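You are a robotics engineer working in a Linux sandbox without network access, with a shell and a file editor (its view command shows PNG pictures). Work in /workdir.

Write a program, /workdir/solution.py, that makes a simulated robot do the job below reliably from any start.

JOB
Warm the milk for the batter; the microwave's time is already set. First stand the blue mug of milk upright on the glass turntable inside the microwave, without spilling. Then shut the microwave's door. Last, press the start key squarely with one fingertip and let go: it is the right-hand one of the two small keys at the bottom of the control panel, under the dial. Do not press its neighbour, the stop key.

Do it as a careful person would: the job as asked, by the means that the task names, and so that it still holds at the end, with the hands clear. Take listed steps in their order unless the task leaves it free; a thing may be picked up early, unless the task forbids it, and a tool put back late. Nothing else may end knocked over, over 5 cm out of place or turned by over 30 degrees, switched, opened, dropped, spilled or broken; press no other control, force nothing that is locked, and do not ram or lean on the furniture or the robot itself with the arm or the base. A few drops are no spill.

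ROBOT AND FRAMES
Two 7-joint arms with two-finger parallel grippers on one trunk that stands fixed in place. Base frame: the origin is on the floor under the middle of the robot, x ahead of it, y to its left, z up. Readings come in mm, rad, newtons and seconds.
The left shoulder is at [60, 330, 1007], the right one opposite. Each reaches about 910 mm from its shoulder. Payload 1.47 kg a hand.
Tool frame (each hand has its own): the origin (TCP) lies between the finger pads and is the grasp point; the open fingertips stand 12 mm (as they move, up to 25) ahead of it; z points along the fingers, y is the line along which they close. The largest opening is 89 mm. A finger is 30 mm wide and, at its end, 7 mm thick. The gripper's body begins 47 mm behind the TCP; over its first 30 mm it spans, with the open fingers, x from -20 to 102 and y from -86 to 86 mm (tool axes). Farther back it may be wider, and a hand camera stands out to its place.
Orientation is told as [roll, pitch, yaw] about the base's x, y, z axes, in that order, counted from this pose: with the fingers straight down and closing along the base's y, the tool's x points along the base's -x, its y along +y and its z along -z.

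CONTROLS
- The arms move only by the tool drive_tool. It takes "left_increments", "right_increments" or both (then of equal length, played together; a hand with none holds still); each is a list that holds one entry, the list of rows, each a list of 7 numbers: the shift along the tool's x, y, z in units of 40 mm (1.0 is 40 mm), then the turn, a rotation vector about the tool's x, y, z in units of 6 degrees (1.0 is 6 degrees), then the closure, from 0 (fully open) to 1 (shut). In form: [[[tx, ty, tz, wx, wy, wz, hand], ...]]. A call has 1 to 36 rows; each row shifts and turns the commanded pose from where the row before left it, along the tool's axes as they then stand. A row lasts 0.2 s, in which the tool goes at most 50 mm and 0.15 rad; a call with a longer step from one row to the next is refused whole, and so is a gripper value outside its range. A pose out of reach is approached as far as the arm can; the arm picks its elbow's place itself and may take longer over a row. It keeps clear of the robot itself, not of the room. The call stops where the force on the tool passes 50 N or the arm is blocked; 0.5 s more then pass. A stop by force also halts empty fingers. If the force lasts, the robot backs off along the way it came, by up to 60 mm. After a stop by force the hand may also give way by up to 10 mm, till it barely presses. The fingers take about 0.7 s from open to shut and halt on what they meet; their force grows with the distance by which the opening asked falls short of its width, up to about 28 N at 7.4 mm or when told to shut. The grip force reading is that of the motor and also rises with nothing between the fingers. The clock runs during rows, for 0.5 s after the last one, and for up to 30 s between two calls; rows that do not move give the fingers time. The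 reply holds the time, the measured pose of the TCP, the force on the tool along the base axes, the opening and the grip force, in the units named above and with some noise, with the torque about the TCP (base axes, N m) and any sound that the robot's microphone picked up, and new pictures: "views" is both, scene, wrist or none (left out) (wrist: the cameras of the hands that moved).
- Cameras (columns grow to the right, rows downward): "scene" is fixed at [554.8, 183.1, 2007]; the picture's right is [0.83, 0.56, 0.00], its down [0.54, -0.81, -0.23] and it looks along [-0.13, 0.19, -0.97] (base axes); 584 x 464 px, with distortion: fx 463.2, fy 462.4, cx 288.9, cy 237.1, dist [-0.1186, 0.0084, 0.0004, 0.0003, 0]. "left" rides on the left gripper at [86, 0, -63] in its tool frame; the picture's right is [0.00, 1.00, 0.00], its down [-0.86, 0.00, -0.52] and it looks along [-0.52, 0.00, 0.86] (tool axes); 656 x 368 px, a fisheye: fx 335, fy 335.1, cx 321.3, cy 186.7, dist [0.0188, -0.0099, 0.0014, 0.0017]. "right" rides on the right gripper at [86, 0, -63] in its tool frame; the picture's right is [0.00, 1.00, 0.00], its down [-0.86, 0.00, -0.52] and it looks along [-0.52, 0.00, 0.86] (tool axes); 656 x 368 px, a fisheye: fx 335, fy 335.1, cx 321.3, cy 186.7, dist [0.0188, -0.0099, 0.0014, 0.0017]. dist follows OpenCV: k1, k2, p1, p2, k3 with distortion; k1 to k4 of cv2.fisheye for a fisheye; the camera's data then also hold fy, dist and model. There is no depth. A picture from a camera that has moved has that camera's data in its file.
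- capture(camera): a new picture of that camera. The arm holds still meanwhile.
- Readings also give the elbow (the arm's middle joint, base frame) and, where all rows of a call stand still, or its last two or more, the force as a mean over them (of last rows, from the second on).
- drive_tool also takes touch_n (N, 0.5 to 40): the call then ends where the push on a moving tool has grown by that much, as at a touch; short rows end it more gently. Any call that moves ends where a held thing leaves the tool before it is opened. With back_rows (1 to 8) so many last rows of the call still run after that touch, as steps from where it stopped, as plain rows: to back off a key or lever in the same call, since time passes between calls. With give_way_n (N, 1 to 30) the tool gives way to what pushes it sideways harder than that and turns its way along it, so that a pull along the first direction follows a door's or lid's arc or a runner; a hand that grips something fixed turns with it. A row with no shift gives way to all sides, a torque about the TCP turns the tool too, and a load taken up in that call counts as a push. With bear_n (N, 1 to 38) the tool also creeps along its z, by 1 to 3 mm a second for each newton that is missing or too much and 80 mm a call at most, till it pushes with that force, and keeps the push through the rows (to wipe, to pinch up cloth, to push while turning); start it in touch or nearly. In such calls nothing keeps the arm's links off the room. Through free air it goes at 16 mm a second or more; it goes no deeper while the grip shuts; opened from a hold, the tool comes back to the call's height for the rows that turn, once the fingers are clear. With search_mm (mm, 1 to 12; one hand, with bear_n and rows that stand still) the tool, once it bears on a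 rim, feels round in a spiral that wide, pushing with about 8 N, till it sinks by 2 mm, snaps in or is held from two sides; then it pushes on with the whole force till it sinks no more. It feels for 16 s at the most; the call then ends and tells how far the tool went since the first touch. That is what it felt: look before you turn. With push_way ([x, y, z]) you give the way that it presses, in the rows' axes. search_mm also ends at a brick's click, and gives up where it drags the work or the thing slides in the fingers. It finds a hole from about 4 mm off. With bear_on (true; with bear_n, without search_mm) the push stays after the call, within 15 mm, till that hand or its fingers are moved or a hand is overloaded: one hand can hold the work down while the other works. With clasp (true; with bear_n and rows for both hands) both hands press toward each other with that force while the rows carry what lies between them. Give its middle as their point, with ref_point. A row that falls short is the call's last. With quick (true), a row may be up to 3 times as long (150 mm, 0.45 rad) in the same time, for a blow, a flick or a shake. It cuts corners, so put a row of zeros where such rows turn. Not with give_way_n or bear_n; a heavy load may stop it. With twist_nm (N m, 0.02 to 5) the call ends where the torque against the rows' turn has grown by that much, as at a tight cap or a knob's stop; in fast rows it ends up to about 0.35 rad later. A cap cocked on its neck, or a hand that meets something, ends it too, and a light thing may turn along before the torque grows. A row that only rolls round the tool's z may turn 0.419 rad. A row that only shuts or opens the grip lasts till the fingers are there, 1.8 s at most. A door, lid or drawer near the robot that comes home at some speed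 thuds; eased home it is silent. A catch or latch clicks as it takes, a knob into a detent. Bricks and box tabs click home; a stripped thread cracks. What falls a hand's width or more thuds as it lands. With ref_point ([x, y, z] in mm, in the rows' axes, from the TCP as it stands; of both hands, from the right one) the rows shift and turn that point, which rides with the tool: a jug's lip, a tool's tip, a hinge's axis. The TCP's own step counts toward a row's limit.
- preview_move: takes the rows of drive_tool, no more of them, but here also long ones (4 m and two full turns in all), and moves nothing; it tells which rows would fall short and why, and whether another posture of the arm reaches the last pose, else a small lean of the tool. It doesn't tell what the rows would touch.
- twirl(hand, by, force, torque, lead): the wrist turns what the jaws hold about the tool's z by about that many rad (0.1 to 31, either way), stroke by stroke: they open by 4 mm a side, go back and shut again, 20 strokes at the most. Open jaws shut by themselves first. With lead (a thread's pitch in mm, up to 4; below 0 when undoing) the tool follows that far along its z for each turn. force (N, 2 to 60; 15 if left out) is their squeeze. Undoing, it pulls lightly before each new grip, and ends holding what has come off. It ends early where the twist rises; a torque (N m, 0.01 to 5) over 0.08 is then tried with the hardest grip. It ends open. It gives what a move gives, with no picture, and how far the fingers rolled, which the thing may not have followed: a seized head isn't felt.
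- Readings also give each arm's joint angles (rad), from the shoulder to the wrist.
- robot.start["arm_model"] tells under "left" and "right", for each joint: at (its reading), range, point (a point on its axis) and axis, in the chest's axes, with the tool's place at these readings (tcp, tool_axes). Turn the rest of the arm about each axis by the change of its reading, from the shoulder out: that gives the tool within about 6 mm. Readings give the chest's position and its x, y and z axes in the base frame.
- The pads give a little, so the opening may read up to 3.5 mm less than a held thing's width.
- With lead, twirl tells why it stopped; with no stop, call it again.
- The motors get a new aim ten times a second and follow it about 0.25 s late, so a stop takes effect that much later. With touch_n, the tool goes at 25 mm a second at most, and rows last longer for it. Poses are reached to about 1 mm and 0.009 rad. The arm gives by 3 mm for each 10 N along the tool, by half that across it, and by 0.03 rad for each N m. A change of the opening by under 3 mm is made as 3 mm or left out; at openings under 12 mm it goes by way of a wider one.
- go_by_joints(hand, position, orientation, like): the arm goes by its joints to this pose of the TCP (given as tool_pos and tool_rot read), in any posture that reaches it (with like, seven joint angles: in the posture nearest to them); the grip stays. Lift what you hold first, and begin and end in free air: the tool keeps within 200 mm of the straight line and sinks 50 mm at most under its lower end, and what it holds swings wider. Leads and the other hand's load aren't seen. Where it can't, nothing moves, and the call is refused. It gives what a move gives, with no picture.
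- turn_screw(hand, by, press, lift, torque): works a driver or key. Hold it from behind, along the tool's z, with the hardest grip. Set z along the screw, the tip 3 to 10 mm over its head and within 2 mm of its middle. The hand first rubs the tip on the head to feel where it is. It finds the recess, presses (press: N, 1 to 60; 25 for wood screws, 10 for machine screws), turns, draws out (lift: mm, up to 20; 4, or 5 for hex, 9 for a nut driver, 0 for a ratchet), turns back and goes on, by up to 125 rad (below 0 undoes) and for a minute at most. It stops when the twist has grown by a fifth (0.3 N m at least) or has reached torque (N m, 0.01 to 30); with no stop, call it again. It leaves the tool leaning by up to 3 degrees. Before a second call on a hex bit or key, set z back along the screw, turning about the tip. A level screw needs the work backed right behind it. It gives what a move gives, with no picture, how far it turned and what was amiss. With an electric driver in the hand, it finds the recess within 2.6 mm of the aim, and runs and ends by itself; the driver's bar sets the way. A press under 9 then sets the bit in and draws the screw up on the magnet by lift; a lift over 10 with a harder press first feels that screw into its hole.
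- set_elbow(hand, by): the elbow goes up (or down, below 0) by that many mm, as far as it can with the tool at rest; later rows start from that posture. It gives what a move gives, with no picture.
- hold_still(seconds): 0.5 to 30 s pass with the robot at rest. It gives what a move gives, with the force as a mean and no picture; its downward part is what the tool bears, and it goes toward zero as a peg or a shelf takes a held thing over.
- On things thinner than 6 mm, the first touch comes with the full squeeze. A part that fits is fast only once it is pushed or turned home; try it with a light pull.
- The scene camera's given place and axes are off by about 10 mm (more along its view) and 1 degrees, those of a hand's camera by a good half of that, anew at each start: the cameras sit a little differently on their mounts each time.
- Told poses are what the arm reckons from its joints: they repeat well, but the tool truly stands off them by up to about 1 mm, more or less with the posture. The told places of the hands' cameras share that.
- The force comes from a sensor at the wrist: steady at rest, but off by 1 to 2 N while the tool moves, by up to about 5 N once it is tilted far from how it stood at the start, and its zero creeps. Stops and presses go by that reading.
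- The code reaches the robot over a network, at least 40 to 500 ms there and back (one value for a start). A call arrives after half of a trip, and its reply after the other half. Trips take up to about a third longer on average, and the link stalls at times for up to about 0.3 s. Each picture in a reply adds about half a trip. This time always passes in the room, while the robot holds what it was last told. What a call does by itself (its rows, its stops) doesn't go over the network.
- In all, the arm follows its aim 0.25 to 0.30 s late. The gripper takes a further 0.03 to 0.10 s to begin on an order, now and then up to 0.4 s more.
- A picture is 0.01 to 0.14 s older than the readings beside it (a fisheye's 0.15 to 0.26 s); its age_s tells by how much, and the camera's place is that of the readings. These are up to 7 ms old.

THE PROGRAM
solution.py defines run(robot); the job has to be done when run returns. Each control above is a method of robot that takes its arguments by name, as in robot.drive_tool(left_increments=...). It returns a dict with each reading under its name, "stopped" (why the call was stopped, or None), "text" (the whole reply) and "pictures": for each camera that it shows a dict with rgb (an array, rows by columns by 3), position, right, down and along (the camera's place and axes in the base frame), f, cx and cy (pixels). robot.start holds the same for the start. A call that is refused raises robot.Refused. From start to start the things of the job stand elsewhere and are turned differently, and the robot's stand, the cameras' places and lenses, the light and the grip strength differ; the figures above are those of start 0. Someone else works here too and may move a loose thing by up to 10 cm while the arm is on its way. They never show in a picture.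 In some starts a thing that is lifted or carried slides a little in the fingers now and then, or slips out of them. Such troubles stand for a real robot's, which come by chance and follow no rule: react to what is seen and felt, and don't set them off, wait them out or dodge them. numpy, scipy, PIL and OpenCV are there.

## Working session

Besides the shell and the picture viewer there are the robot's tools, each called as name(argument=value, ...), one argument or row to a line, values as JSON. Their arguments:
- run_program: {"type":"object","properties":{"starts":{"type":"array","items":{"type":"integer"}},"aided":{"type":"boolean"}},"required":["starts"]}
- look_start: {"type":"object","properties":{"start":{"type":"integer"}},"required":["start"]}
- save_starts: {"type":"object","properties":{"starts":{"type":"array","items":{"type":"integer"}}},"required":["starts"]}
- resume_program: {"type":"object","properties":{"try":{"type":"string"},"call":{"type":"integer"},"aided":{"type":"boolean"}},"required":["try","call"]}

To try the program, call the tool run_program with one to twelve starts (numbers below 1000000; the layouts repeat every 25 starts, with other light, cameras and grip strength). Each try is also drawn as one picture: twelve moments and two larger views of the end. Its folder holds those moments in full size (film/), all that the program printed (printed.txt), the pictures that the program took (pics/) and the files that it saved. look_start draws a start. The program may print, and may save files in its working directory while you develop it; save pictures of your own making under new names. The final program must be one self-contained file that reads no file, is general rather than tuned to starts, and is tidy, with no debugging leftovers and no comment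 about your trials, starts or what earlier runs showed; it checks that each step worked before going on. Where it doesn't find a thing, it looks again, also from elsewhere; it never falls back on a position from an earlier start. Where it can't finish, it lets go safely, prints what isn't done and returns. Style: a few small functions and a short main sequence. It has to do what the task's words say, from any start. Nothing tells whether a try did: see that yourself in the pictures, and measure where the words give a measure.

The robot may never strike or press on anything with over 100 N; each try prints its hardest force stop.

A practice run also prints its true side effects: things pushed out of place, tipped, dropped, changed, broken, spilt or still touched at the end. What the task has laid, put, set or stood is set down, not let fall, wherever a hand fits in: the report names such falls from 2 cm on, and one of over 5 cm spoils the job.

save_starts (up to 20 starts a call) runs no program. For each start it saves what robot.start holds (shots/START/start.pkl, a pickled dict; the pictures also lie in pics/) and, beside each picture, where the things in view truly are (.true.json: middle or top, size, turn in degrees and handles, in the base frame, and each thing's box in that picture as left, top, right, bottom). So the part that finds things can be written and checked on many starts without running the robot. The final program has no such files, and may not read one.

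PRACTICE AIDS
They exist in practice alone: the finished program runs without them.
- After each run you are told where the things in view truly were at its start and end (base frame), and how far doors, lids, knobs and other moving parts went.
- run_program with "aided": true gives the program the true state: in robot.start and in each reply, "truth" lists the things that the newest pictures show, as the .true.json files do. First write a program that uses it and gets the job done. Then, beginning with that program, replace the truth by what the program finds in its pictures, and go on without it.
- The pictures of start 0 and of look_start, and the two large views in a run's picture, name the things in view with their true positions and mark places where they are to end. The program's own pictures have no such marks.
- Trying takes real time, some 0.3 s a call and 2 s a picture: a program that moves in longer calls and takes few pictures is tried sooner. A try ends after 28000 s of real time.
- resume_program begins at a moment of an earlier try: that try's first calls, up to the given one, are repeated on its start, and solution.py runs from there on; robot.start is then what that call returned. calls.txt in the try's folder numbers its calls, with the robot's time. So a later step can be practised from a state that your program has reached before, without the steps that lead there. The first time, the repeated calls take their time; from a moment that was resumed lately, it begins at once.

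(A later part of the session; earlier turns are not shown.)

run_program(
  starts=[2000,2001,2002,2003,2004,2005,2006,2007,2008,2009,2010,2011],
)

```text
start 2000: the program ran to its end; ended at 283 s after 115 calls; force stops 0; side effects: none; picture: runs/016_start2000/film.png
truly, at the start (base frame, mm): mug middle [802.0, 262.0, 957.0], turned -21.0 degrees; microwave plate top [609.0, 787.0, 962.0], turned -43.0 degrees; microwave door middle [194.0, 652.0, 1061.0], turned to 100.0 degrees (shut 0.0, open 100.0); microwave start button middle [665.0, 467.0, 959.0], slid to -0.0 (shut 0.0, open 2.0); microwave stop button middle [633.0, 497.0, 959.0], slid to -0.0 (shut 0.0, open 2.0); microwave time dial middle [643.0, 475.0, 1067.0], turned to 30.0 degrees (shut 0.0, open 330.0)
truly, at the end (base frame, mm): mug middle [611.0, 801.0, 1009.0], turned 32.0 degrees; microwave door middle [481.0, 660.0, 1061.0], turned to -0.0 degrees (shut 0.0, open 100.0); microwave start button middle [665.0, 467.0, 959.0], slid to -0.0 (shut 0.0, open 2.0); microwave stop button middle [633.0, 497.0, 959.0], slid to -0.0 (shut 0.0, open 2.0); microwave time dial middle [643.0, 475.0, 1067.0], turned to 30.0 degrees (shut 0.0, open 330.0); stand mixer beater middle [944.0, 371.0, 1036.0], turned to -0.0 degrees (shut 0.0, open 180.0); mixer bowl middle [957.0, 359.0, 1026.0], turned -43.0 degrees; stand mixer head middle [998.0, 431.0, 1196.0], turned to -0.0 degrees (shut 0.0, open 50.0)
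truly, parts that move: microwave door turns from 0 (shut) to 100 (open) degrees: 100 at the start, -0 to 100 on the way, -0 at the end; microwave start button slides from 0 (shut) to 2 (open) mm: -0 at the start, -0 to 1.6 on the way, -0 at the end; microwave stop button slides from 0 (shut) to 2 (open) mm: -0 at the start, -0 to -0 on the way, -0 at the end; microwave time dial turns from 0 (shut) to 330 (open) degrees: 30 at the start, 30 to 30 on the way, 30 at the end; stand mixer beater turns from 0 (shut) to 180 (open) degrees: -0 at the start, -0 to -0 on the way, -0 at the end; stand mixer head turns from 0 (shut) to 50 (open) degrees: -0 at the start, -0 to -0 on the way, -0 at the end; top kitchen unit drawer slides from 0 (shut) to 475 (open) mm: 0 at the start, 0 to 0 on the way, 0 at the end; second kitchen unit drawer slides from 0 (shut) to 475 (open) mm: 0 at the start, 0 to 0 on the way, 0 at the end

start 2001: the program ran to its end; ended at 382 s after 148 calls; force stops 0; side effects: none; picture: runs/016_start2001/film.png
truly, at the start (base frame, mm): mug middle [223.0, -683.0, 957.0], turned 20.0 degrees; microwave plate top [708.0, -636.0, 962.0], turned -142.0 degrees; microwave door middle [639.0, -204.0, 1061.0], turned to 100.0 degrees (shut 0.0, open 100.0); microwave start button middle [383.0, -641.0, 959.0], slid to -0.0 (shut 0.0, open 2.0); microwave stop button middle [418.0, -614.0, 959.0], slid to -0.0 (shut 0.0, open 2.0); microwave time dial middle [395.0, -621.0, 1067.0], turned to 30.0 degrees (shut 0.0, open 330.0); stand mixer beater middle [245.0, -901.0, 1036.0], turned to -0.0 degrees (shut 0.0, open 180.0); mixer bowl middle [231.0, -913.0, 1026.0], turned -142.0 degrees; stand mixer head middle [295.0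, -965.0, 1196.0], turned to -0.0 degrees (shut 0.0, open 50.0)
truly, at the end (base frame, mm): mug middle [714.0, -625.0, 1009.0], turned 33.0 degrees; microwave plate top [708.0, -636.0, 962.0], turned -66.0 degrees; microwave door middle [603.0, -489.0, 1061.0], turned to -0.0 degrees (shut 0.0, open 100.0); microwave start button middle [383.0, -641.0, 959.0], slid to -0.0 (shut 0.0, open 2.0); microwave stop button middle [418.0, -614.0, 959.0], slid to -0.0 (shut 0.0, open 2.0); microwave time dial middle [395.0, -621.0, 1067.0], turned to 30.0 degrees (shut 0.0, open 330.0); stand mixer beater middle [245.0, -901.0, 1036.0], turned to -0.0 degrees (shut 0.0, open 180.0); mixer bowl middle [231.0, -913.0, 1026.0], turned -142.0 degrees; microwave turntable middle [708.0, -636.0, 958.0], turned to 435.3 degrees (shut 0.0, open 90.0); stand mixer head middle [295.0, -965.0, 1196.0], turned to -0.0 degrees (shut 0.0, open 50.0)
truly, parts that move: microwave door turns from 0 (shut) to 100 (open) degrees: 100 at the start, -0 to 100 on the way, -0 at the end; microwave start button slides from 0 (shut) to 2 (open) mm: -0 at the start, -0 to 1.9 on the way, -0 at the end; microwave stop button slides from 0 (shut) to 2 (open) mm: -0 at the start, -0 to -0 on the way, -0 at the end; microwave time dial turns from 0 (shut) to 330 (open) degrees: 30 at the start, 30 to 30 on the way, 30 at the end; stand mixer beater turns from 0 (shut) to 180 (open) degrees: -0 at the start, -0 to -0 on the way, -0 at the end; stand mixer head turns from 0 (shut) to 50 (open) degrees: -0 at the start, -0 to -0 on the way, -0 at the end; stand mixer speed dial turns from 0 (shut) to 120 (open) degrees: 0 at the start, 0 to 0 on the way, 0 at the end; top kitchen unit drawer slides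 from 0 (shut) to 475 (open) mm: 0 at the start, 0 to 0 on the way, 0 at the end

start 2002: the program ran to its end; ended at 362 s after 149 calls; force stops 0; side effects: none; picture: runs/016_start2002/film.png
truly, at the start (base frame, mm): mug middle [638.0, 105.0, 957.0], turned -170.0 degrees; microwave plate top [869.0, 304.0, 962.0], turned -83.0 degrees; microwave door middle [466.0, 471.0, 1061.0], turned to 100.0 degrees (shut 0.0, open 100.0); microwave start button middle [704.0, 24.0, 959.0], slid to -0.0 (shut 0.0, open 2.0); microwave stop button middle [699.0, 68.0, 959.0], slid to -0.0 (shut 0.0, open 2.0); microwave time dial middle [693.0, 45.0, 1067.0], turned to 30.0 degrees (shut 0.0, open 330.0)
truly, at the end (base frame, mm): mug middle [889.0, 300.0, 1009.0], turned -3.0 degrees; microwave plate top [869.0, 304.0, 962.0], turned -54.0 degrees; microwave door middle [689.0, 291.0, 1061.0], turned to -0.0 degrees (shut 0.0, open 100.0); microwave start button middle [704.0, 24.0, 959.0], slid to -0.0 (shut 0.0, open 2.0); microwave stop button middle [699.0, 68.0, 959.0], slid to -0.0 (shut 0.0, open 2.0); microwave time dial middle [693.0, 45.0, 1067.0], turned to 30.0 degrees (shut 0.0, open 330.0); stand mixer beater middle [854.0, -229.0, 1036.0], turned to -0.0 degrees (shut 0.0, open 180.0); mixer bowl middle [856.0, -248.0, 1026.0], turned -83.0 degrees
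truly, parts that move: microwave door turns from 0 (shut) to 100 (open) degrees: 100 at the start, -0 to 100 on the way, -0 at the end; microwave start button slides from 0 (shut) to 2 (open) mm: -0 at the start, -0 to 1.1 on the way, -0 at the end; microwave stop button slides from 0 (shut) to 2 (open) mm: -0 at the start, -0 to -0 on the way, -0 at the end; microwave time dial turns from 0 (shut) to 330 (open) degrees: 30 at the start, 30 to 30 on the way, 30 at the end; microwave turntable turns from 0 (shut) to 90 (open) degrees: 0 at the start, 0 to 167 on the way, 167 at the end; stand mixer beater turns from 0 (shut) to 180 (open) degrees: -0 at the start, -0 to -0 on the way, -0 at the end; stand mixer head turns from 0 (shut) to 50 (open) degrees: -0 at the start, -0 to -0 on the way, -0 at the end; top kitchen unit drawer slides from 0 (shut) to 475 (open) mm: 0 at the start, 0 to 0 on the way, 0 at the end

start 2003: the program ran to its end; ended at 398 s after 188 calls; force stops 0; side effects: none; picture: runs/016_start2003/film.png
truly, at the start (base frame, mm): mug middle [726.0, -357.0, 957.0], turned -72.0 degrees; microwave plate top [951.0, 144.0, 962.0], turned -86.0 degrees; microwave door middle [557.0, 332.0, 1061.0], turned to 100.0 degrees (shut 0.0, open 100.0); microwave start button middle [772.0, -127.0, 959.0], slid to -0.0 (shut 0.0, open 2.0); microwave stop button middle [769.0, -83.0, 959.0], slid to -0.0 (shut 0.0, open 2.0)
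truly, at the end (base frame, mm): mug middle [937.0, 109.0, 1009.0], turned 11.0 degrees; microwave door middle [771.0, 140.0, 1061.0], turned to -0.0 degrees (shut 0.0, open 100.0); microwave start button middle [772.0, -127.0, 959.0], slid to -0.0 (shut 0.0, open 2.0); microwave stop button middle [769.0, -83.0, 959.0], slid to -0.0 (shut 0.0, open 2.0); microwave time dial middle [761.0, -105.0, 1067.0], turned to 30.0 degrees (shut 0.0, open 330.0); stand mixer beater middle [908.0, -388.0, 1036.0], turned to -0.0 degrees (shut 0.0, open 180.0); mixer bowl middle [909.0, -406.0, 1026.0], turned -86.0 degrees; stand mixer head middle [988.0, -382.0, 1196.0], turned to -0.0 degrees (shut 0.0, open 50.0)
truly, parts that move: microwave door turns from 0 (shut) to 100 (open) degrees: 100 at the start, -0 to 100 on the way, -0 at the end; microwave start button slides from 0 (shut) to 2 (open) mm: -0 at the start, -0 to 1.5 on the way, -0 at the end; microwave stop button slides from 0 (shut) to 2 (open) mm: -0 at the start, -0 to -0 on the way, -0 at the end; microwave time dial turns from 0 (shut) to 330 (open) degrees: 30 at the start, 30 to 30 on the way, 30 at the end; stand mixer beater turns from 0 (shut) to 180 (open) degrees: -0 at the start, -0 to -0 on the way, -0 at the end; stand mixer head turns from 0 (shut) to 50 (open) degrees: -0 at the start, -0 to -0 on the way, -0 at the end; top kitchen unit drawer slides from 0 (shut) to 475 (open) mm: 0 at the start, 0 to 0 on the way, 0 at the end; second kitchen unit drawer slides from 0 (shut) to 475 (open) mm: 0 at the start, 0 to 0 on the way, 0 at the end

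start 2004: the program ran to its end; ended at 167 s after 71 calls; force stops 0; side effects: none; picture: runs/016_start2004/film.png
truly, at the start (base frame, mm): mug middle [366.0, 65.0, 957.0], turned -42.0 degrees; microwave plate top [647.0, 192.0, 962.0], turned -91.0 degrees; microwave door middle [270.0, 413.0, 1061.0], turned to 100.0 degrees (shut 0.0, open 100.0); microwave start button middle [446.0, -62.0, 959.0], slid to -0.0 (shut 0.0, open 2.0); microwave stop button middle [446.0, -18.0, 959.0], slid to -0.0 (shut 0.0, open 2.0); microwave time dial middle [437.0, -40.0, 1067.0], turned to 30.0 degrees (shut 0.0, open 330.0); stand mixer beater middle [559.0, -334.0, 1036.0], turned to -0.0 degrees (shut 0.0, open 180.0); mixer bowl middle [559.0, -352.0, 1026.0], turned -91.0 degrees; stand mixer head middle [640.0, -335.0, 1196.0], turned to -0.0 degrees (shut 0.0, open 50.0)
truly, at the end (base frame, mm): mug middle [644.0, 170.0, 1009.0], turned -30.0 degrees; microwave door middle [270.0, 413.0, 1061.0], turned to 100.0 degrees (shut 0.0, open 100.0); microwave start button middle [446.0, -62.0, 959.0], slid to -0.0 (shut 0.0, open 2.0); microwave stop button middle [446.0, -18.0, 959.0], slid to -0.0 (shut 0.0, open 2.0); microwave time dial middle [437.0, -40.0, 1067.0], turned to 30.0 degrees (shut 0.0, open 330.0); microwave turntable middle [647.0, 192.0, 958.0], turned to 0.0 degrees (shut 0.0, open 90.0)
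truly, parts that move: microwave door turns from 0 (shut) to 100 (open) degrees: 100 at the start, 100 to 100 on the way, 100 at the end; microwave start button slides from 0 (shut) to 2 (open) mm: -0 at the start, -0 to -0 on the way, -0 at the end; microwave stop button slides from 0 (shut) to 2 (open) mm: -0 at the start, -0 to -0 on the way, -0 at the end; microwave time dial turns from 0 (shut) to 330 (open) degrees: 30 at the start, 30 to 30 on the way, 30 at the end; stand mixer beater turns from 0 (shut) to 180 (open) degrees: -0 at the start, -0 to -0 on the way, -0 at the end; stand mixer head turns from 0 (shut) to 50 (open) degrees: -0 at the start, -0 to -0 on the way, -0 at the end; microwave turntable turns from 0 (shut) to 90 (open) degrees: 0 at the start, 0 to 0 on the way, 0 at the end
Not done: shutting the door, pressing the start key; the robot's shoulder stands in the door's swing.

start 2005: the program ran to its end; ended at 370 s after 157 calls; force stops 0; side effects: none; picture: runs/016_start2005/film.png
truly, at the start (base frame, mm): mug middle [259.0, -761.0, 957.0], turned 66.0 degrees; microwave plate top [818.0, -545.0, 962.0], turned -134.0 degrees; microwave door middle [690.0, -127.0, 1061.0], turned to 100.0 degrees (shut 0.0, open 100.0); microwave start button middle [497.0, -595.0, 959.0], slid to -0.0 (shut 0.0, open 2.0); microwave stop button middle [527.0, -564.0, 959.0], slid to -0.0 (shut 0.0, open 2.0)
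truly, at the end (base frame, mm): mug middle [830.0, -535.0, 1009.0], turned 16.0 degrees; microwave plate top [818.0, -545.0, 962.0], turned -116.0 degrees; microwave door middle [693.0, -414.0, 1061.0], turned to -0.0 degrees (shut 0.0, open 100.0); microwave start button middle [497.0, -595.0, 959.0], slid to -0.0 (shut 0.0, open 2.0); microwave stop button middle [527.0, -564.0, 959.0], slid to -0.0 (shut 0.0, open 2.0); microwave time dial middle [506.0, -573.0, 1067.0], turned to 30.0 degrees (shut 0.0, open 330.0); stand mixer beater middle [396.0, -872.0, 1036.0], turned to -0.0 degrees (shut 0.0, open 180.0); mixer bowl middle [384.0, -885.0, 1026.0], turned -134.0 degrees; stand mixer head middle [455.0, -928.0, 1196.0], turned to -0.0 degrees (shut 0.0, open 50.0)
truly, parts that move: microwave door turns from 0 (shut) to 100 (open) degrees: 100 at the start, -0 to 100 on the way, -0 at the end; microwave start button slides from 0 (shut) to 2 (open) mm: -0 at the start, -0 to 2 on the way, -0 at the end; microwave stop button slides from 0 (shut) to 2 (open) mm: -0 at the start, -0 to -0 on the way, -0 at the end; stand mixer head turns from 0 (shut) to 50 (open) degrees: -0 at the start, -0 to -0 on the way, -0 at the end; stand mixer beater turns from 0 (shut) to 180 (open) degrees: -0 at the start, -0 to -0 on the way, -0 at the end; microwave time dial turns from 0 (shut) to 330 (open) degrees: 30 at the start, 30 to 30 on the way, 30 at the end; stand mixer speed dial turns from 0 (shut) to 120 (open) degrees: 0 at the start, 0 to 0 on the way, 0 at the end; top kitchen unit drawer slides from 0 (shut) to 475 (open) mm: 0 at the start, 0 to 0 on the way, 0 at the end

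start 2006: the program ran to its end; ended at 336 s after 133 calls; force stops 0; side effects: none; picture: runs/016_start2006/film.png
truly, at the start (base frame, mm): mug middle [219.0, -792.0, 957.0], turned -138.0 degrees; microwave plate top [784.0, -607.0, 962.0], turned -138.0 degrees; microwave door middle [687.0, -180.0, 1061.0], turned to 100.0 degrees (shut 0.0, open 100.0); microwave start button middle [461.0, -634.0, 959.0], slid to -0.0 (shut 0.0, open 2.0); microwave stop button middle [493.0, -604.0, 959.0], slid to -0.0 (shut 0.0, open 2.0); stand mixer beater middle [340.0, -902.0, 1036.0], turned to -0.0 degrees (shut 0.0, open 180.0); mixer bowl middle [327.0, -915.0, 1026.0], turned -138.0 degrees; stand mixer head middle [395.0, -962.0, 1196.0], turned to -0.0 degrees (shut 0.0, open 50.0); microwave time dial middle [471.0, -612.0, 1067.0], turned to 30.0 degrees (shut 0.0, open 330.0)
truly, at the end (base frame, mm): mug middle [776.0, -628.0, 1009.0], turned -63.0 degrees; microwave plate top [784.0, -607.0, 962.0], turned -102.0 degrees; microwave door middle [669.0, -467.0, 1061.0], turned to -0.0 degrees (shut 0.0, open 100.0); microwave start button middle [461.0, -634.0, 959.0], slid to -0.0 (shut 0.0, open 2.0); microwave stop button middle [493.0, -604.0, 959.0], slid to -0.0 (shut 0.0, open 2.0); microwave time dial middle [471.0, -612.0, 1067.0], turned to 30.0 degrees (shut 0.0, open 330.0); stand mixer beater middle [340.0, -902.0, 1036.0], turned to -0.0 degrees (shut 0.0, open 180.0); mixer bowl middle [327.0, -915.0, 1026.0], turned -138.0 degrees; microwave turntable middle [784.0, -607.0, 958.0], turned to 396.0 degrees (shut 0.0, open 90.0)
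truly, parts that move: microwave door turns from 0 (shut) to 100 (open) degrees: 100 at the start, -0 to 100 on the way, -0 at the end; microwave start button slides from 0 (shut) to 2 (open) mm: -0 at the start, -0 to 1.9 on the way, -0 at the end; microwave stop button slides from 0 (shut) to 2 (open) mm: -0 at the start, -0 to -0 on the way, -0 at the end; stand mixer beater turns from 0 (shut) to 180 (open) degrees: -0 at the start, -0 to -0 on the way, -0 at the end; stand mixer head turns from 0 (shut) to 50 (open) degrees: -0 at the start, -0 to -0 on the way, -0 at the end; microwave time dial turns from 0 (shut) to 330 (open) degrees: 30 at the start, 30 to 30 on the way, 30 at the end; stand mixer speed dial turns from 0 (shut) to 120 (open) degrees: 0 at the start, 0 to 0 on the way, 0 at the end; top kitchen unit drawer slides from 0 (shut) to 475 (open) mm: 0 at the start, 0 to 0 on the way, 0 at the end

start 2007: the program ran to its end; ended at 369 s after 153 calls; force stops 0; side effects: none; picture: runs/016_start2007/film.png
truly, at the start (base frame, mm): mug middle [701.0, -237.0, 957.0], turned 167.0 degrees; microwave plate top [956.0, 196.0, 962.0], turned -87.0 degrees; microwave door middle [563.0, 388.0, 1061.0], turned to 100.0 degrees (shut 0.0, open 100.0); microwave start button middle [775.0, -73.0, 959.0], slid to -0.0 (shut 0.0, open 2.0); microwave stop button middle [772.0, -29.0, 959.0], slid to -0.0 (shut 0.0, open 2.0)
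truly, at the end (base frame, mm): mug middle [960.0, 160.0, 1009.0], turned -40.0 degrees; microwave door middle [775.0, 194.0, 1061.0], turned to 0.0 degrees (shut 0.0, open 100.0); microwave start button middle [775.0, -73.0, 959.0], slid to -0.0 (shut 0.0, open 2.0); microwave stop button middle [772.0, -29.0, 959.0], slid to -0.0 (shut 0.0, open 2.0); microwave time dial middle [764.0, -51.0, 1067.0], turned to 30.0 degrees (shut 0.0, open 330.0); stand mixer beater middle [909.0, -335.0, 1036.0], turned to -0.0 degrees (shut 0.0, open 180.0); mixer bowl middle [910.0, -353.0, 1026.0], turned -87.0 degrees; stand mixer head middle [989.0, -330.0, 1196.0], turned to -0.0 degrees (shut 0.0, open 50.0); microwave turntable middle [956.0, 196.0, 958.0], turned to 383.5 degrees (shut 0.0, open 90.0)
truly, parts that move: microwave door turns from 0 (shut) to 100 (open) degrees: 100 at the start, -0 to 100 on the way, 0 at the end; microwave start button slides from 0 (shut) to 2 (open) mm: -0 at the start, -0 to 1 on the way, -0 at the end; microwave stop button slides from 0 (shut) to 2 (open) mm: -0 at the start, -0 to -0 on the way, -0 at the end; microwave time dial turns from 0 (shut) to 330 (open) degrees: 30 at the start, 30 to 30 on the way, 30 at the end; stand mixer beater turns from 0 (shut) to 180 (open) degrees: -0 at the start, -0 to -0 on the way, -0 at the end; stand mixer head turns from 0 (shut) to 50 (open) degrees: -0 at the start, -0 to -0 on the way, -0 at the end; top kitchen unit drawer slides from 0 (shut) to 475 (open) mm: 0 at the start, 0 to 0 on the way, 0 at the end; second kitchen unit drawer slides from 0 (shut) to 475 (open) mm: 0 at the start, 0 to 0 on the way, 0 at the end

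start 2008: the program ran to its end; ended at 358 s after 132 calls; force stops 0; side effects: none; picture: runs/016_start2008/film.png
truly, at the start (base frame, mm): mug middle [428.0, -541.0, 957.0], turned 48.0 degrees; microwave plate top [769.0, -631.0, 962.0], turned -138.0 degrees; microwave door middle [672.0, -205.0, 1061.0], turned to 100.0 degrees (shut 0.0, open 100.0); microwave start button middle [445.0, -658.0, 959.0], slid to -0.0 (shut 0.0, open 2.0); microwave stop button middle [478.0, -629.0, 959.0], slid to -0.0 (shut 0.0, open 2.0); microwave time dial middle [455.0, -637.0, 1067.0], turned to 30.0 degrees (shut 0.0, open 330.0)
truly, at the end (base frame, mm): mug middle [777.0, -615.0, 1009.0], turned 69.0 degrees; microwave plate top [769.0, -631.0, 962.0], turned -87.0 degrees; microwave door middle [654.0, -492.0, 1061.0], turned to -0.0 degrees (shut 0.0, open 100.0); microwave start button middle [445.0, -658.0, 959.0], slid to -0.0 (shut 0.0, open 2.0); microwave stop button middle [478.0, -629.0, 959.0], slid to -0.0 (shut 0.0, open 2.0); microwave time dial middle [455.0, -637.0, 1067.0], turned to 30.0 degrees (shut 0.0, open 330.0); stand mixer beater middle [325.0, -927.0, 1036.0], turned to -0.0 degrees (shut 0.0, open 180.0); mixer bowl middle [311.0, -939.0, 1026.0], turned -138.0 degrees; stand mixer head middle [379.0, -987.0, 1196.0], turned to -0.0 degrees (shut 0.0, open 50.0); microwave turntable middle [769.0, -631.0, 958.0], turned to 410.5 degrees (shut 0.0, open 90.0)
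truly, parts that move: microwave door turns from 0 (shut) to 100 (open) degrees: 100 at the start, -0 to 100 on the way, -0 at the end; microwave start button slides from 0 (shut) to 2 (open) mm: -0 at the start, -0 to 1.7 on the way, -0 at the end; microwave stop button slides from 0 (shut) to 2 (open) mm: -0 at the start, -0 to -0 on the way, -0 at the end; microwave time dial turns from 0 (shut) to 330 (open) degrees: 30 at the start, 30 to 30 on the way, 30 at the end; stand mixer beater turns from 0 (shut) to 180 (open) degrees: -0 at the start, -0 to -0 on the way, -0 at the end; stand mixer head turns from 0 (shut) to 50 (open) degrees: -0 at the start, -0 to -0 on the way, -0 at the end; top kitchen unit drawer slides from 0 (shut) to 475 (open) mm: 0 at the start, 0 to 0 on the way, 0 at the end; microwave turntable turns from 0 (shut) to 90 (open) degrees: 0 at the start, 0 to 410.5 on the way, 410.5 at the end

start 2009: the program ran to its end; ended at 336 s after 149 calls; force stops 0; side effects: none; picture: runs/016_start2009/film.png
truly, at the start (base frame, mm): mug middle [678.0, -393.0, 957.0], turned -14.0 degrees; microwave plate top [929.0, 151.0, 962.0], turned -89.0 degrees; microwave door middle [543.0, 357.0, 1061.0], turned to 100.0 degrees (shut 0.0, open 100.0); microwave start button middle [738.0, -111.0, 959.0], slid to -0.0 (shut 0.0, open 2.0); microwave stop button middle [737.0, -67.0, 959.0], slid to -0.0 (shut 0.0, open 2.0)
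truly, at the end (base frame, mm): mug middle [938.0, 156.0, 1009.0], turned 80.0 degrees; microwave door middle [748.0, 156.0, 1061.0], turned to -0.0 degrees (shut 0.0, open 100.0); microwave start button middle [738.0, -111.0, 959.0], slid to -0.0 (shut 0.0, open 2.0); microwave stop button middle [737.0, -67.0, 959.0], slid to -0.0 (shut 0.0, open 2.0); microwave time dial middle [728.0, -89.0, 1067.0], turned to 30.0 degrees (shut 0.0, open 330.0); stand mixer beater middle [862.0, -378.0, 1036.0], turned to -0.0 degrees (shut 0.0, open 180.0); mixer bowl middle [862.0, -396.0, 1026.0], turned -89.0 degrees; stand mixer head middle [943.0, -376.0, 1196.0], turned to -0.0 degrees (shut 0.0, open 50.0)
truly, parts that move: microwave door turns from 0 (shut) to 100 (open) degrees: 100 at the start, -0 to 100 on the way, -0 at the end; microwave start button slides from 0 (shut) to 2 (open) mm: -0 at the start, -0 to 1 on the way, -0 at the end; microwave stop button slides from 0 (shut) to 2 (open) mm: -0 at the start, -0 to -0 on the way, -0 at the end; microwave time dial turns from 0 (shut) to 330 (open) degrees: 30 at the start, 30 to 30 on the way, 30 at the end; stand mixer beater turns from 0 (shut) to 180 (open) degrees: -0 at the start, -0 to -0 on the way, -0 at the end; stand mixer head turns from 0 (shut) to 50 (open) degrees: -0 at the start, -0 to -0 on the way, -0 at the end; top kitchen unit drawer slides from 0 (shut) to 475 (open) mm: 0 at the start, 0 to 0 on the way, 0 at the end; second kitchen unit drawer slides from 0 (shut) to 475 (open) mm: 0 at the start, 0 to 0 on the way, 0 at the end

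start 2010: the program ran to its end; ended at 793 s after 352 calls; force stops 0; side effects: none; picture: runs/016_start2010/film.png
truly, at the start (base frame, mm): mug middle [488.0, 177.0, 957.0], turned -173.0 degrees; microwave plate top [749.0, 305.0, 962.0], turned -84.0 degrees; microwave door middle [349.0, 480.0, 1061.0], turned to 100.0 degrees (shut 0.0, open 100.0); microwave start button middle [579.0, 28.0, 959.0], slid to -0.0 (shut 0.0, open 2.0); microwave stop button middle [575.0, 72.0, 959.0], slid to -0.0 (shut 0.0, open 2.0); microwave time dial middle [568.0, 49.0, 1067.0], turned to 30.0 degrees (shut 0.0, open 330.0)
truly, at the end (base frame, mm): mug middle [757.0, 310.0, 1009.0], turned 2.0 degrees; microwave door middle [569.0, 295.0, 1061.0], turned to -0.0 degrees (shut 0.0, open 100.0); microwave start button middle [579.0, 28.0, 959.0], slid to -0.0 (shut 0.0, open 2.0); microwave stop button middle [575.0, 72.0, 959.0], slid to -0.0 (shut 0.0, open 2.0); microwave time dial middle [568.0, 49.0, 1067.0], turned to 30.0 degrees (shut 0.0, open 330.0); stand mixer beater middle [724.0, -228.0, 1036.0], turned to -0.0 degrees (shut 0.0, open 180.0); mixer bowl middle [726.0, -246.0, 1026.0], turned -84.0 degrees; stand mixer head middle [804.0, -219.0, 1196.0], turned to -0.0 degrees (shut 0.0, open 50.0)
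truly, parts that move: microwave door turns from 0 (shut) to 100 (open) degrees: 100 at the start, -0 to 100 on the way, -0 at the end; microwave start button slides from 0 (shut) to 2 (open) mm: -0 at the start, -0 to 2 on the way, -0 at the end; microwave stop button slides from 0 (shut) to 2 (open) mm: -0 at the start, -0 to -0 on the way, -0 at the end; microwave time dial turns from 0 (shut) to 330 (open) degrees: 30 at the start, 30 to 30 on the way, 30 at the end; stand mixer head turns from 0 (shut) to 50 (open) degrees: -0 at the start, -0 to -0 on the way, -0 at the end; stand mixer beater turns from 0 (shut) to 180 (open) degrees: -0 at the start, -0 to -0 on the way, -0 at the end; microwave turntable turns from 0 (shut) to 90 (open) degrees: 0 at the start, 0 to 159.7 on the way, 159.7 at the end; top kitchen unit drawer slides from 0 (shut) to 475 (open) mm: 0 at the start, 0 to 0 on the way, 0 at the end

start 2011: the program ran to its end; ended at 301 s after 123 calls; force stops 0; side effects: none; picture: runs/016_start2011/film.png
truly, at the start (base frame, mm): mug middle [565.0, -11.0, 957.0], turned 91.0 degrees; microwave plate top [817.0, 148.0, 962.0], turned -93.0 degrees; microwave door middle [447.0, 381.0, 1061.0], turned to 100.0 degrees (shut 0.0, open 100.0); microwave start button middle [607.0, -100.0, 959.0], slid to -0.0 (shut 0.0, open 2.0); microwave time dial middle [600.0, -78.0, 1067.0], turned to 30.0 degrees (shut 0.0, open 330.0)
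truly, at the end (base frame, mm): mug middle [797.0, 173.0, 1009.0], turned 87.0 degrees; microwave door middle [637.0, 166.0, 1061.0], turned to -0.0 degrees (shut 0.0, open 100.0); microwave start button middle [607.0, -100.0, 959.0], slid to -0.0 (shut 0.0, open 2.0); microwave stop button middle [610.0, -56.0, 959.0], slid to -0.0 (shut 0.0, open 2.0); microwave time dial middle [600.0, -78.0, 1067.0], turned to 30.0 degrees (shut 0.0, open 330.0); stand mixer beater middle [712.0, -375.0, 1036.0], turned to -0.0 degrees (shut 0.0, open 180.0); mixer bowl middle [711.0, -393.0, 1026.0], turned -93.0 degrees; stand mixer head middle [793.0, -379.0, 1196.0], turned to -0.0 degrees (shut 0.0, open 50.0)
truly, parts that move: microwave door turns from 0 (shut) to 100 (open) degrees: 100 at the start, -0 to 100 on the way, -0 at the end; microwave start button slides from 0 (shut) to 2 (open) mm: -0 at the start, -0 to 1.5 on the way, -0 at the end; microwave time dial turns from 0 (shut) to 330 (open) degrees: 30 at the start, 30 to 30 on the way, 30 at the end; microwave turntable turns from 0 (shut) to 90 (open) degrees: 0 at the start, 0 to 157.7 on the way, 157.7 at the end; stand mixer beater turns from 0 (shut) to 180 (open) degrees: -0 at the start, -0 to -0 on the way, -0 at the end; stand mixer head turns from 0 (shut) to 50 (open) degrees: -0 at the start, -0 to -0 on the way, -0 at the end; top kitchen unit drawer slides from 0 (shut) to 475 (open) mm: 0 at the start, 0 to 0 on the way, 0 at the end; microwave stop button slides from 0 (shut) to 2 (open) mm: -0 at the start, -0 to -0 on the way, -0 at the end
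```

```bash
cd /workdir && ls runs | tail -15 && wc -l solution.py && ls runs/016_start2010 && cat runs/016_start2010/printed.txt && cut -c1-150 runs/016_start2010/calls.txt | head -60
```

```text
015_start121
015_start123
015_start3
016_start2000
016_start2001
016_start2002
016_start2003
016_start2004
016_start2005
016_start2006
016_start2007
016_start2008
016_start2009
016_start2010
016_start2011
1382 solution.py
calls.txt
film
film.png
pics
printed.txt
solution.py
1 4.2 s drive_tool
2 5.3 s go_by_joints
3 7.3 s drive_tool
4 8.4 s go_by_joints
5 11.0 s drive_tool
6 13.6 s drive_tool
7 16.2 s drive_tool
8 18.8 s drive_tool
9 21.4 s drive_tool
10 22.3 s go_by_joints
11 25.3 s drive_tool
12 28.1 s drive_tool
13 29.1 s go_by_joints
14 31.9 s drive_tool
15 34.7 s drive_tool
16 35.7 s go_by_joints
17 36.8 s hold_still
18 36.9 s capture
19 40.2 s drive_tool
20 42.6 s drive_tool
21 45.2 s drive_tool
22 46.2 s go_by_joints
23 48.6 s drive_tool
24 49.6 s go_by_joints
25 51.8 s drive_tool
26 52.8 s go_by_joints
27 54.8 s drive_tool
28 55.9 s go_by_joints
29 57.9 s drive_tool
30 59.0 s go_by_joints
31 60.1 s hold_still
32 60.2 s capture
33 65.4 s drive_tool
34 66.5 s go_by_joints
35 68.3 s drive_tool
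36 69.5 s go_by_joints
37 71.5 s drive_tool
38 72.8 s go_by_joints
39 75.1 s drive_tool
40 76.0 s go_by_joints
41 77.0 s hold_still
42 77.1 s capture
43 84.4 s drive_tool
44 86.6 s drive_tool
45 88.2 s go_by_joints
46 90.6 s drive_tool
47 93.0 s drive_tool
48 95.6 s drive_tool
49 97.8 s drive_tool
50 98.9 s go_by_joints
51 101.4 s drive_tool
52 102.2 s go_by_joints
53 103.3 s hold_still
54 103.3 s capture
55 105.6 s hold_still
56 105.7 s capture
57 111.0 s drive_tool
58 112.3 s go_by_joints
59 114.9 s drive_tool
60 116.2 s go_by_joints
```

```bash
cd /workdir && cat src/50_main.py
```

```text
# ---------------------------------------------------------------- looking

def see(rig, world, camera):
    """A new view, with which the oven's pose and the cameras' mounts are refined."""
    view = View(camera, rig.picture(camera), rig, world.mounts)
    view.screens = screens(world.oven, world.door, world.mug)
    world.views.append(view)
    world.oven, shares = fit_oven(world.views, world.oven, world.mounts, (14, 8, 5, 3))
    view.agreement = shares[-1]
    return view


def look_at(rig, world, target, how_far, elevation, heading=0.0):
    """Take a hand's camera to where it sees a point of the oven's frame; the view, or None."""
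    for _ in range(2):
        plan = choose(world, view_options(world, target, how_far, elevation, 300, heading), 900, 30)
        if rig.begin(world, plan):
            return see(rig, world, plan.hand)
    return None


def find_oven(rig):
    """Find the oven and its door in the first pictures, or else from higher up."""
    pictures = rig.reading["pictures"]
    fixtures = np.vstack([TRUNK, box(*[(c - 60, c + 60) for c in pictures["scene"]["position"]])])
    views, mounts = [], {}
    for _ in range(3):
        mounts.update({camera: np.zeros(6) for camera in MOUNT_PLAY})
        views += [View(camera, pictures[camera], rig, mounts) for camera in MOUNT_PLAY]
        oven, door = search_oven(views)
        for view in views:
            view.screens = screens(oven, door, None)
        oven, shares = fit_oven(views, oven, mounts, (25, 14, 8, 5, 3))
        if sorted(shares)[-2] > 0.6:
            return World(oven, door_angle(views, oven, door), None, rig.q, {}, fixtures, views, mounts)
        for hand in SIDE:
            rig.drive(hand, shift(z=90) @ rig.pose(hand) @ turn("y", rad(25)), touch_n=6)
        pictures = {camera: rig.picture(camera) for camera in MOUNT_PLAY}
    raise Failed("the microwave was not found")


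def survey(rig, world):
    """Rest the arms, then measure the oven from the front and note where the mug seems to be."""
    world.rest = {hand: rest_posture(world, hand) for hand in SIDE}
    for hand in SIDE:
        rig.rest(world, hand)
    views = [see(rig, world, "scene")]
    for heading, elevation in ((0, 30), (20, 45), (-15, 45)):
        view = look_at(rig, world, (15, -260, 1040), 430, rad(elevation), rad(heading))
        views += [view] if view else []
        if view and view.agreement > 0.7:
            break
    world.door = door_angle(world.views, world.oven, world.door)
    world.rest = {hand: rest_posture(world, hand) for hand in SIDE}
    guess_mug(world, views)


def in_oven(world):
    return world.mug is not None and world.mug[2, 3] > COUNTER_Z + 25


def surely_seen(world, match):
    """Whether a match shows the mug; under the oven's lamp it looks less blue."""
    return match > (0.8 if in_oven(world) else 1.1)


def guess_mug(world, views):
    """Take the mug to be where these views show it best, if they show it at all."""
    sightings = [search_mug(view, world.oven, inside)
                 for view in views if view for inside in {False, in_oven(world)}]
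    mug, match = max(sightings, key=lambda sighting: sighting[1], default=(None, 0))
    if match > 0.3:
        world.mug = mug
    return match > 0.3


def inspect_mug(rig, world):
    """Measure the mug from close by, where it is thought to be; tell whether it stands there."""
    inside = in_oven(world)
    spot = (np.linalg.inv(world.oven) @ world.mug)[:3, 3] + [0, 0, 55]
    view = look_at(rig, world, spot, *((380, rad(20)) if inside else (260, rad(58))))
    mug, match = search_mug(view, world.oven, inside) if view else (None, 0)
    seen = surely_seen(world, match)
    if seen:
        world.mug = upright(*mug[:3, 3], yaw_of(world.mug)) if inside else mug
    return seen


def find_mug(rig, world):
    """Find the mug standing: where it is expected, else from above, else along the counter."""
    if world.mug is not None and inspect_mug(rig, world):
        return
    for y in (None, -250, -650, -450, -900):
        view = see(rig, world, "scene") if y is None else look_at(rig, world, (-20, y, 980), 420, rad(40))
        if guess_mug(world, [view]) and inspect_mug(rig, world):
            return
    raise Failed("the mug was not seen standing")


# ---------------------------------------------------------------- the mug

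def plan_carry(world, leniency):
    """A plan that takes the mug onto the turntable, or else nearer to it, and the way that it goes."""
    fallback = None
    for draw, count, good_enough in ((draw_insertions, 500, 3), (draw_insertions, 1000, 4 + leniency),
                                     (draw_regrasps, 1000, np.inf), (draw_regrasps, 2500, np.inf)):
        ways = draw(world, count)
        plan = choose(world, carry_options(world, ways), 5 * count) if len(ways["x"]) else None
        if plan is not None:
            fallback = plan, {name: values[[plan.index]] for name, values in ways.items()}
            if plan.cost < good_enough:
                break
    if fallback is None:
        raise Failed("no way was found to take the mug")
    return fallback


def aim_at_mug(rig, world, hand, way):
    """Look once more from just before the mug; the options with the way set right, or None."""
    view = see(rig, world, hand)
    mug, match = refine_mug(view, world.mug, in_oven(world))
    if not surely_seen(world, match) or distance(mug, world.mug) > 8:
        guess_mug(world, [view, see(rig, world, "scene")])
        return None
    world.mug = mug
    options = carry_options(world, way)
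    return options if still_fits(world, hand, options, 0) else None


def sits_well(rig, world, hand, mug_in_hand):
    """Whether the hand's camera shows the mug's rim where it was taken."""
    view = View(hand, rig.picture(hand), rig, world.mounts)
    sunk, tilt, match = slide_of(view, rig.pose(hand) @ mug_in_hand, rig.pose(hand))
    return match > 0.35 and sunk < 7 and tilt < rad(8)


def carry(rig, world, hand, path, mug_in_hand, empty_load):
    """Carry the mug leg by leg; tell whether it got over its goal. Else it is left over a flat place."""
    entering = (path[HOVER] @ mug_in_hand)[2, 3] > TURNTABLE[2]
    marks = [GRASP, LIFTED, (IN_LANE + IN_FRONT) // 2, IN_FRONT, RISEN, HOVER]
    for start, end in zip(marks, marks[1:]):
        leg = path[start:end + 1]
        if rig.drive(hand, leg[1:], 4 if end == LIFTED else 14):
            if abs(rig.gap(hand) - 2 * MUG_RADIUS) < 4:
                rig.retrace(hand, leg, touch_n=8)
            return False
        if end != HOVER and rig.load(hand) - empty_load < 2:
            return False
        if entering and end in (IN_FRONT, RISEN) and not sits_well(rig, world, hand, mug_in_hand):
            return False
    return True


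def set_down(rig, world, hand, mug_in_hand):
    """Lower the mug till it stands, and let go."""
    mug = rig.pose(hand) @ mug_in_hand
    over_turntable = distance(mug, world.oven @ shift(*TURNTABLE)) < 150
    floor = TURNTABLE[2] if over_turntable else COUNTER_Z
    fall = mug[2, 3] - floor
    if abs(rig.gap(hand) - 2 * MUG_RADIUS) < 4:
        bottom = shift(z=-fall - 8) @ rig.pose(hand)
        if fall < 25 or not rig.drive(hand, shift(z=24) @ bottom, 3, touch_n=5):
            rig.drive(hand, bottom, 1.2, touch_n=5)
    rig.grip(hand, 0.0)
    world.mug = upright(*mug[:2, 3], floor, yaw_of(mug))


def move_mug(rig, world, hand, path):
    """Take the mug along a path. If it sits badly in the fingers, it is set down on the way."""
    arrived = False
    if not rig.drive(hand, path[:GRASP + 1], touch_n=6):
        empty_load = rig.load(hand)
        mug_in_hand = np.linalg.inv(path[GRASP]) @ world.mug
        rig.grip(hand, 1.0)
        try:
            if abs(rig.gap(hand) - 2 * MUG_RADIUS) < 4:
                arrived = carry(rig, world, hand, path, mug_in_hand, empty_load)
        finally:
            set_down(rig, world, hand, mug_in_hand)
    way_out = path[RELEASE + 1:] if arrived else rig.pose(hand) @ shift(z=-65)
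    rig.drive(hand, way_out, touch_n=10)


def place_mug(rig, world):
    for attempt in range(12):
        find_mug(rig, world)
        if distance(world.mug, world.oven @ shift(*TURNTABLE)) < 90:
            return
        plan, way = plan_carry(world, attempt)
        options = aim_at_mug(rig, world, plan.hand, way) if rig.begin(world, plan) else None
        if options is not None:
            move_mug(rig, world, plan.hand, options.paths[0])
    raise Failed("the mug could not be carried into the microwave")


# ---------------------------------------------------------------- the door and the key

def deeper(world, pose, by):
    """A pose shifted toward the back of the oven."""
    return shift(*(by * world.oven[:3, 0])) @ pose


def push_home(rig, world, hand, shut):
    """Press the door into its latch; tell whether a light touch then finds it flush."""
    for force in (22, 38):
        rig.drive(hand, deeper(world, shut, 18), 1.2, touch_n=force)
        rig.drive(hand, deeper(world, shut, -18), 5)
        rig.drive(hand, deeper(world, shut, -4), 1.5, touch_n=3)
        if distance(rig.pose(hand), shut) < 6.5:
            return True
    return False


def push_door(rig, world, angle):
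    """Swing the door to an angle with the shut fingers; tell whether it is shut."""
    options = door_options(world, angle, 600)
    plan = choose(world, options)
    if not rig.begin(world, plan, 1.0) or not still_fits(world, plan.hand, options, plan.index):
        return False
    hand, swing = plan.hand, plan.path[:-2]
    near_shoulder = min(room_for_door(world, side, world.rest[side]) for side in SIDE) < 10
    rig.drive(hand, swing, touch_n=5 if near_shoulder else 12)
    reached = distance(swing, rig.pose(hand)).argmin()
    through_swing = distance(swing[-1], rig.pose(hand)) < 25
    shut = angle == 0 and through_swing and push_home(rig, world, hand, swing[-1])
    rig.drive(hand, plan.path[-1] if through_swing else swing[reached::-1])
    expected = wrap(yaw_of(world.oven) - options.movers[plan.index, reached, 0, 6])
    view = View("scene", rig.picture("scene"), rig, world.mounts)
    world.door = 0.0 if shut else door_angle([view], world.oven, expected)
    if near_shoulder and not through_swing:
        raise Failed("the door meets the robot's shoulder")
    return shut


def shut_door(rig, world):
    if min(room_for_door(world, hand, world.rest[hand]) for hand in SIDE) < -SHOULDER_DOUBT:
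        raise Failed("the robot's shoulder stands in the door's swing")
    for halfway in (45, 45, 60, 35, 50, 70, 30, 45):
        if push_door(rig, world, rad(halfway) if world.door > rad(halfway + 12) else 0):
            return
    raise Failed("the door did not latch")


def press_key(rig, world, plan, force):
    """Press the start key, if the panel is seen where it should be; tell whether the clock changed."""
    hand, planned_for = plan.hand, world.oven
    before = display_patch(see(rig, world, hand), world.oven)
    way_in = plan.path[:KEY_STEPS[0] + 1]
    if not rig.drive(hand, way_in) and see(rig, world, hand).agreement > 0.6:
        near, key = world.oven @ np.linalg.inv(planned_for) @ plan.path[[KEY_STEPS[0], -1]]
        if not rig.drive(hand, [near, deeper(world, key, -4)], 4, touch_n=4):
            rig.drive(hand, deeper(world, key, 8 + 0.3 * force), 0.6, touch_n=force)
        rig.drive(hand, near, 6)
    rig.retrace(hand, way_in)
    views = (View(hand, rig.picture(hand), rig, world.mounts) for _ in range(4))
    return any(before @ display_patch(view, world.oven) < 0.93 for view in views)


def press_start(rig, world):
    for force in (8, 10, 15, 25, 35):
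        options, clicks = key_options(world, 400), rig.clicks
        plan = choose(world, options)
        if rig.begin(world, plan) and still_fits(world, plan.hand, options, plan.index):
            if press_key(rig, world, plan, force):
                return
            if rig.clicks > clicks:
                raise Failed("the key clicked, but the clock was not seen to run")
    raise Failed("the start key could not be pressed")


def run(robot):
    rig = Rig(robot)
    steps = {"standing the mug on the turntable": place_mug, "shutting the door": shut_door,
             "pressing the start key": press_start}
    try:
        world = find_oven(rig)
        survey(rig, world)
        for name, step in list(steps.items()):
            step(rig, world)
            del steps[name]
    except (Failed, robot.Refused) as trouble:
        print(f"Not done: {', '.join(steps)}; {trouble}.")
```

View /workdir/runs/016_start2010/film.png

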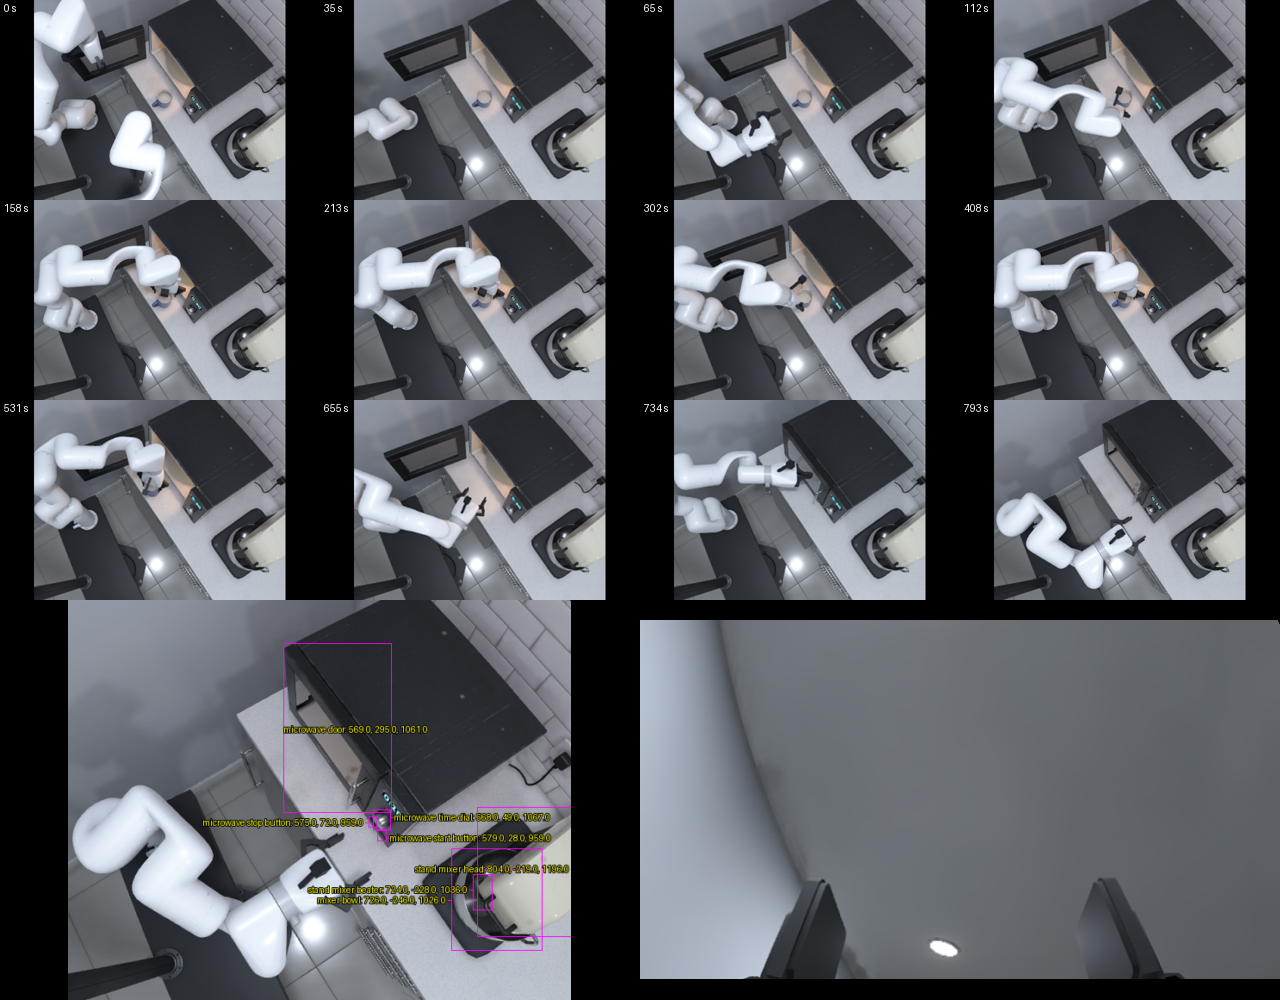

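```bash
cd /workdir && ls runs/016_start2010/pics | grep png | tr '\n' ' '; echo; ls runs/016_start2003/pics | grep png | tr '\n' ' '; echo; cat > dev/mont.py <<'EOF'
import sys, glob, os, cv2, numpy as np
run = sys.argv[1]
files = sorted(glob.glob(f"{run}/pics/*.png"))
lo, hi = int(sys.argv[2]), int(sys.argv[3])
files = files[lo:hi]
tiles = []
for f in files:
    im = cv2.imread(f)
    im = cv2.resize(im, (328, 184))
    cv2.putText(im, os.path.basename(f)[:-4], (4, 16), 0, 0.5, (0, 255, 255), 1)
    tiles.append(im)
while len(tiles) % 5:
    tiles.append(np.zeros_like(tiles[0]))
cv2.imwrite("dev/z.png", np.vstack([np.hstack(tiles[i:i+5]) for i in range(0, len(tiles), 5)]))
EOF
OMP_NUM_THREADS=1 python3 dev/mont.py runs/016_start2010 3 43
```

```text
000_left.png 000_right.png 000_scene.png 024_scene.png 042_left.png 055_left.png 071_left.png 073_scene.png 080_left.png 087_left.png 090_scene.png 096_left.png 102_left.png 104_scene.png 117_left.png 132_left.png 135_scene.png 148_left.png 154_left.png 156_scene.png 162_left.png 168_left.png 170_scene.png 175_left.png 181_left.png 183_scene.png 207_right.png 227_left.png 229_scene.png 245_left.png 257_left.png 259_scene.png 265_left.png 270_left.png 302_left.png 320_left.png 332_left.png 336_left.png 344_left.png 356_scene.png 373_scene.png 388_left.png 391_left.png 398_left.png 
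000_left.png 000_right.png 000_scene.png 021_scene.png 034_right.png 040_right.png 049_right.png 086_right.png 135_left.png 141_left.png 153_left.png 158_left.png 169_left.png 185_scene.png 201_scene.png 212_left.png 216_left.png 222_left.png 224_left.png 
```

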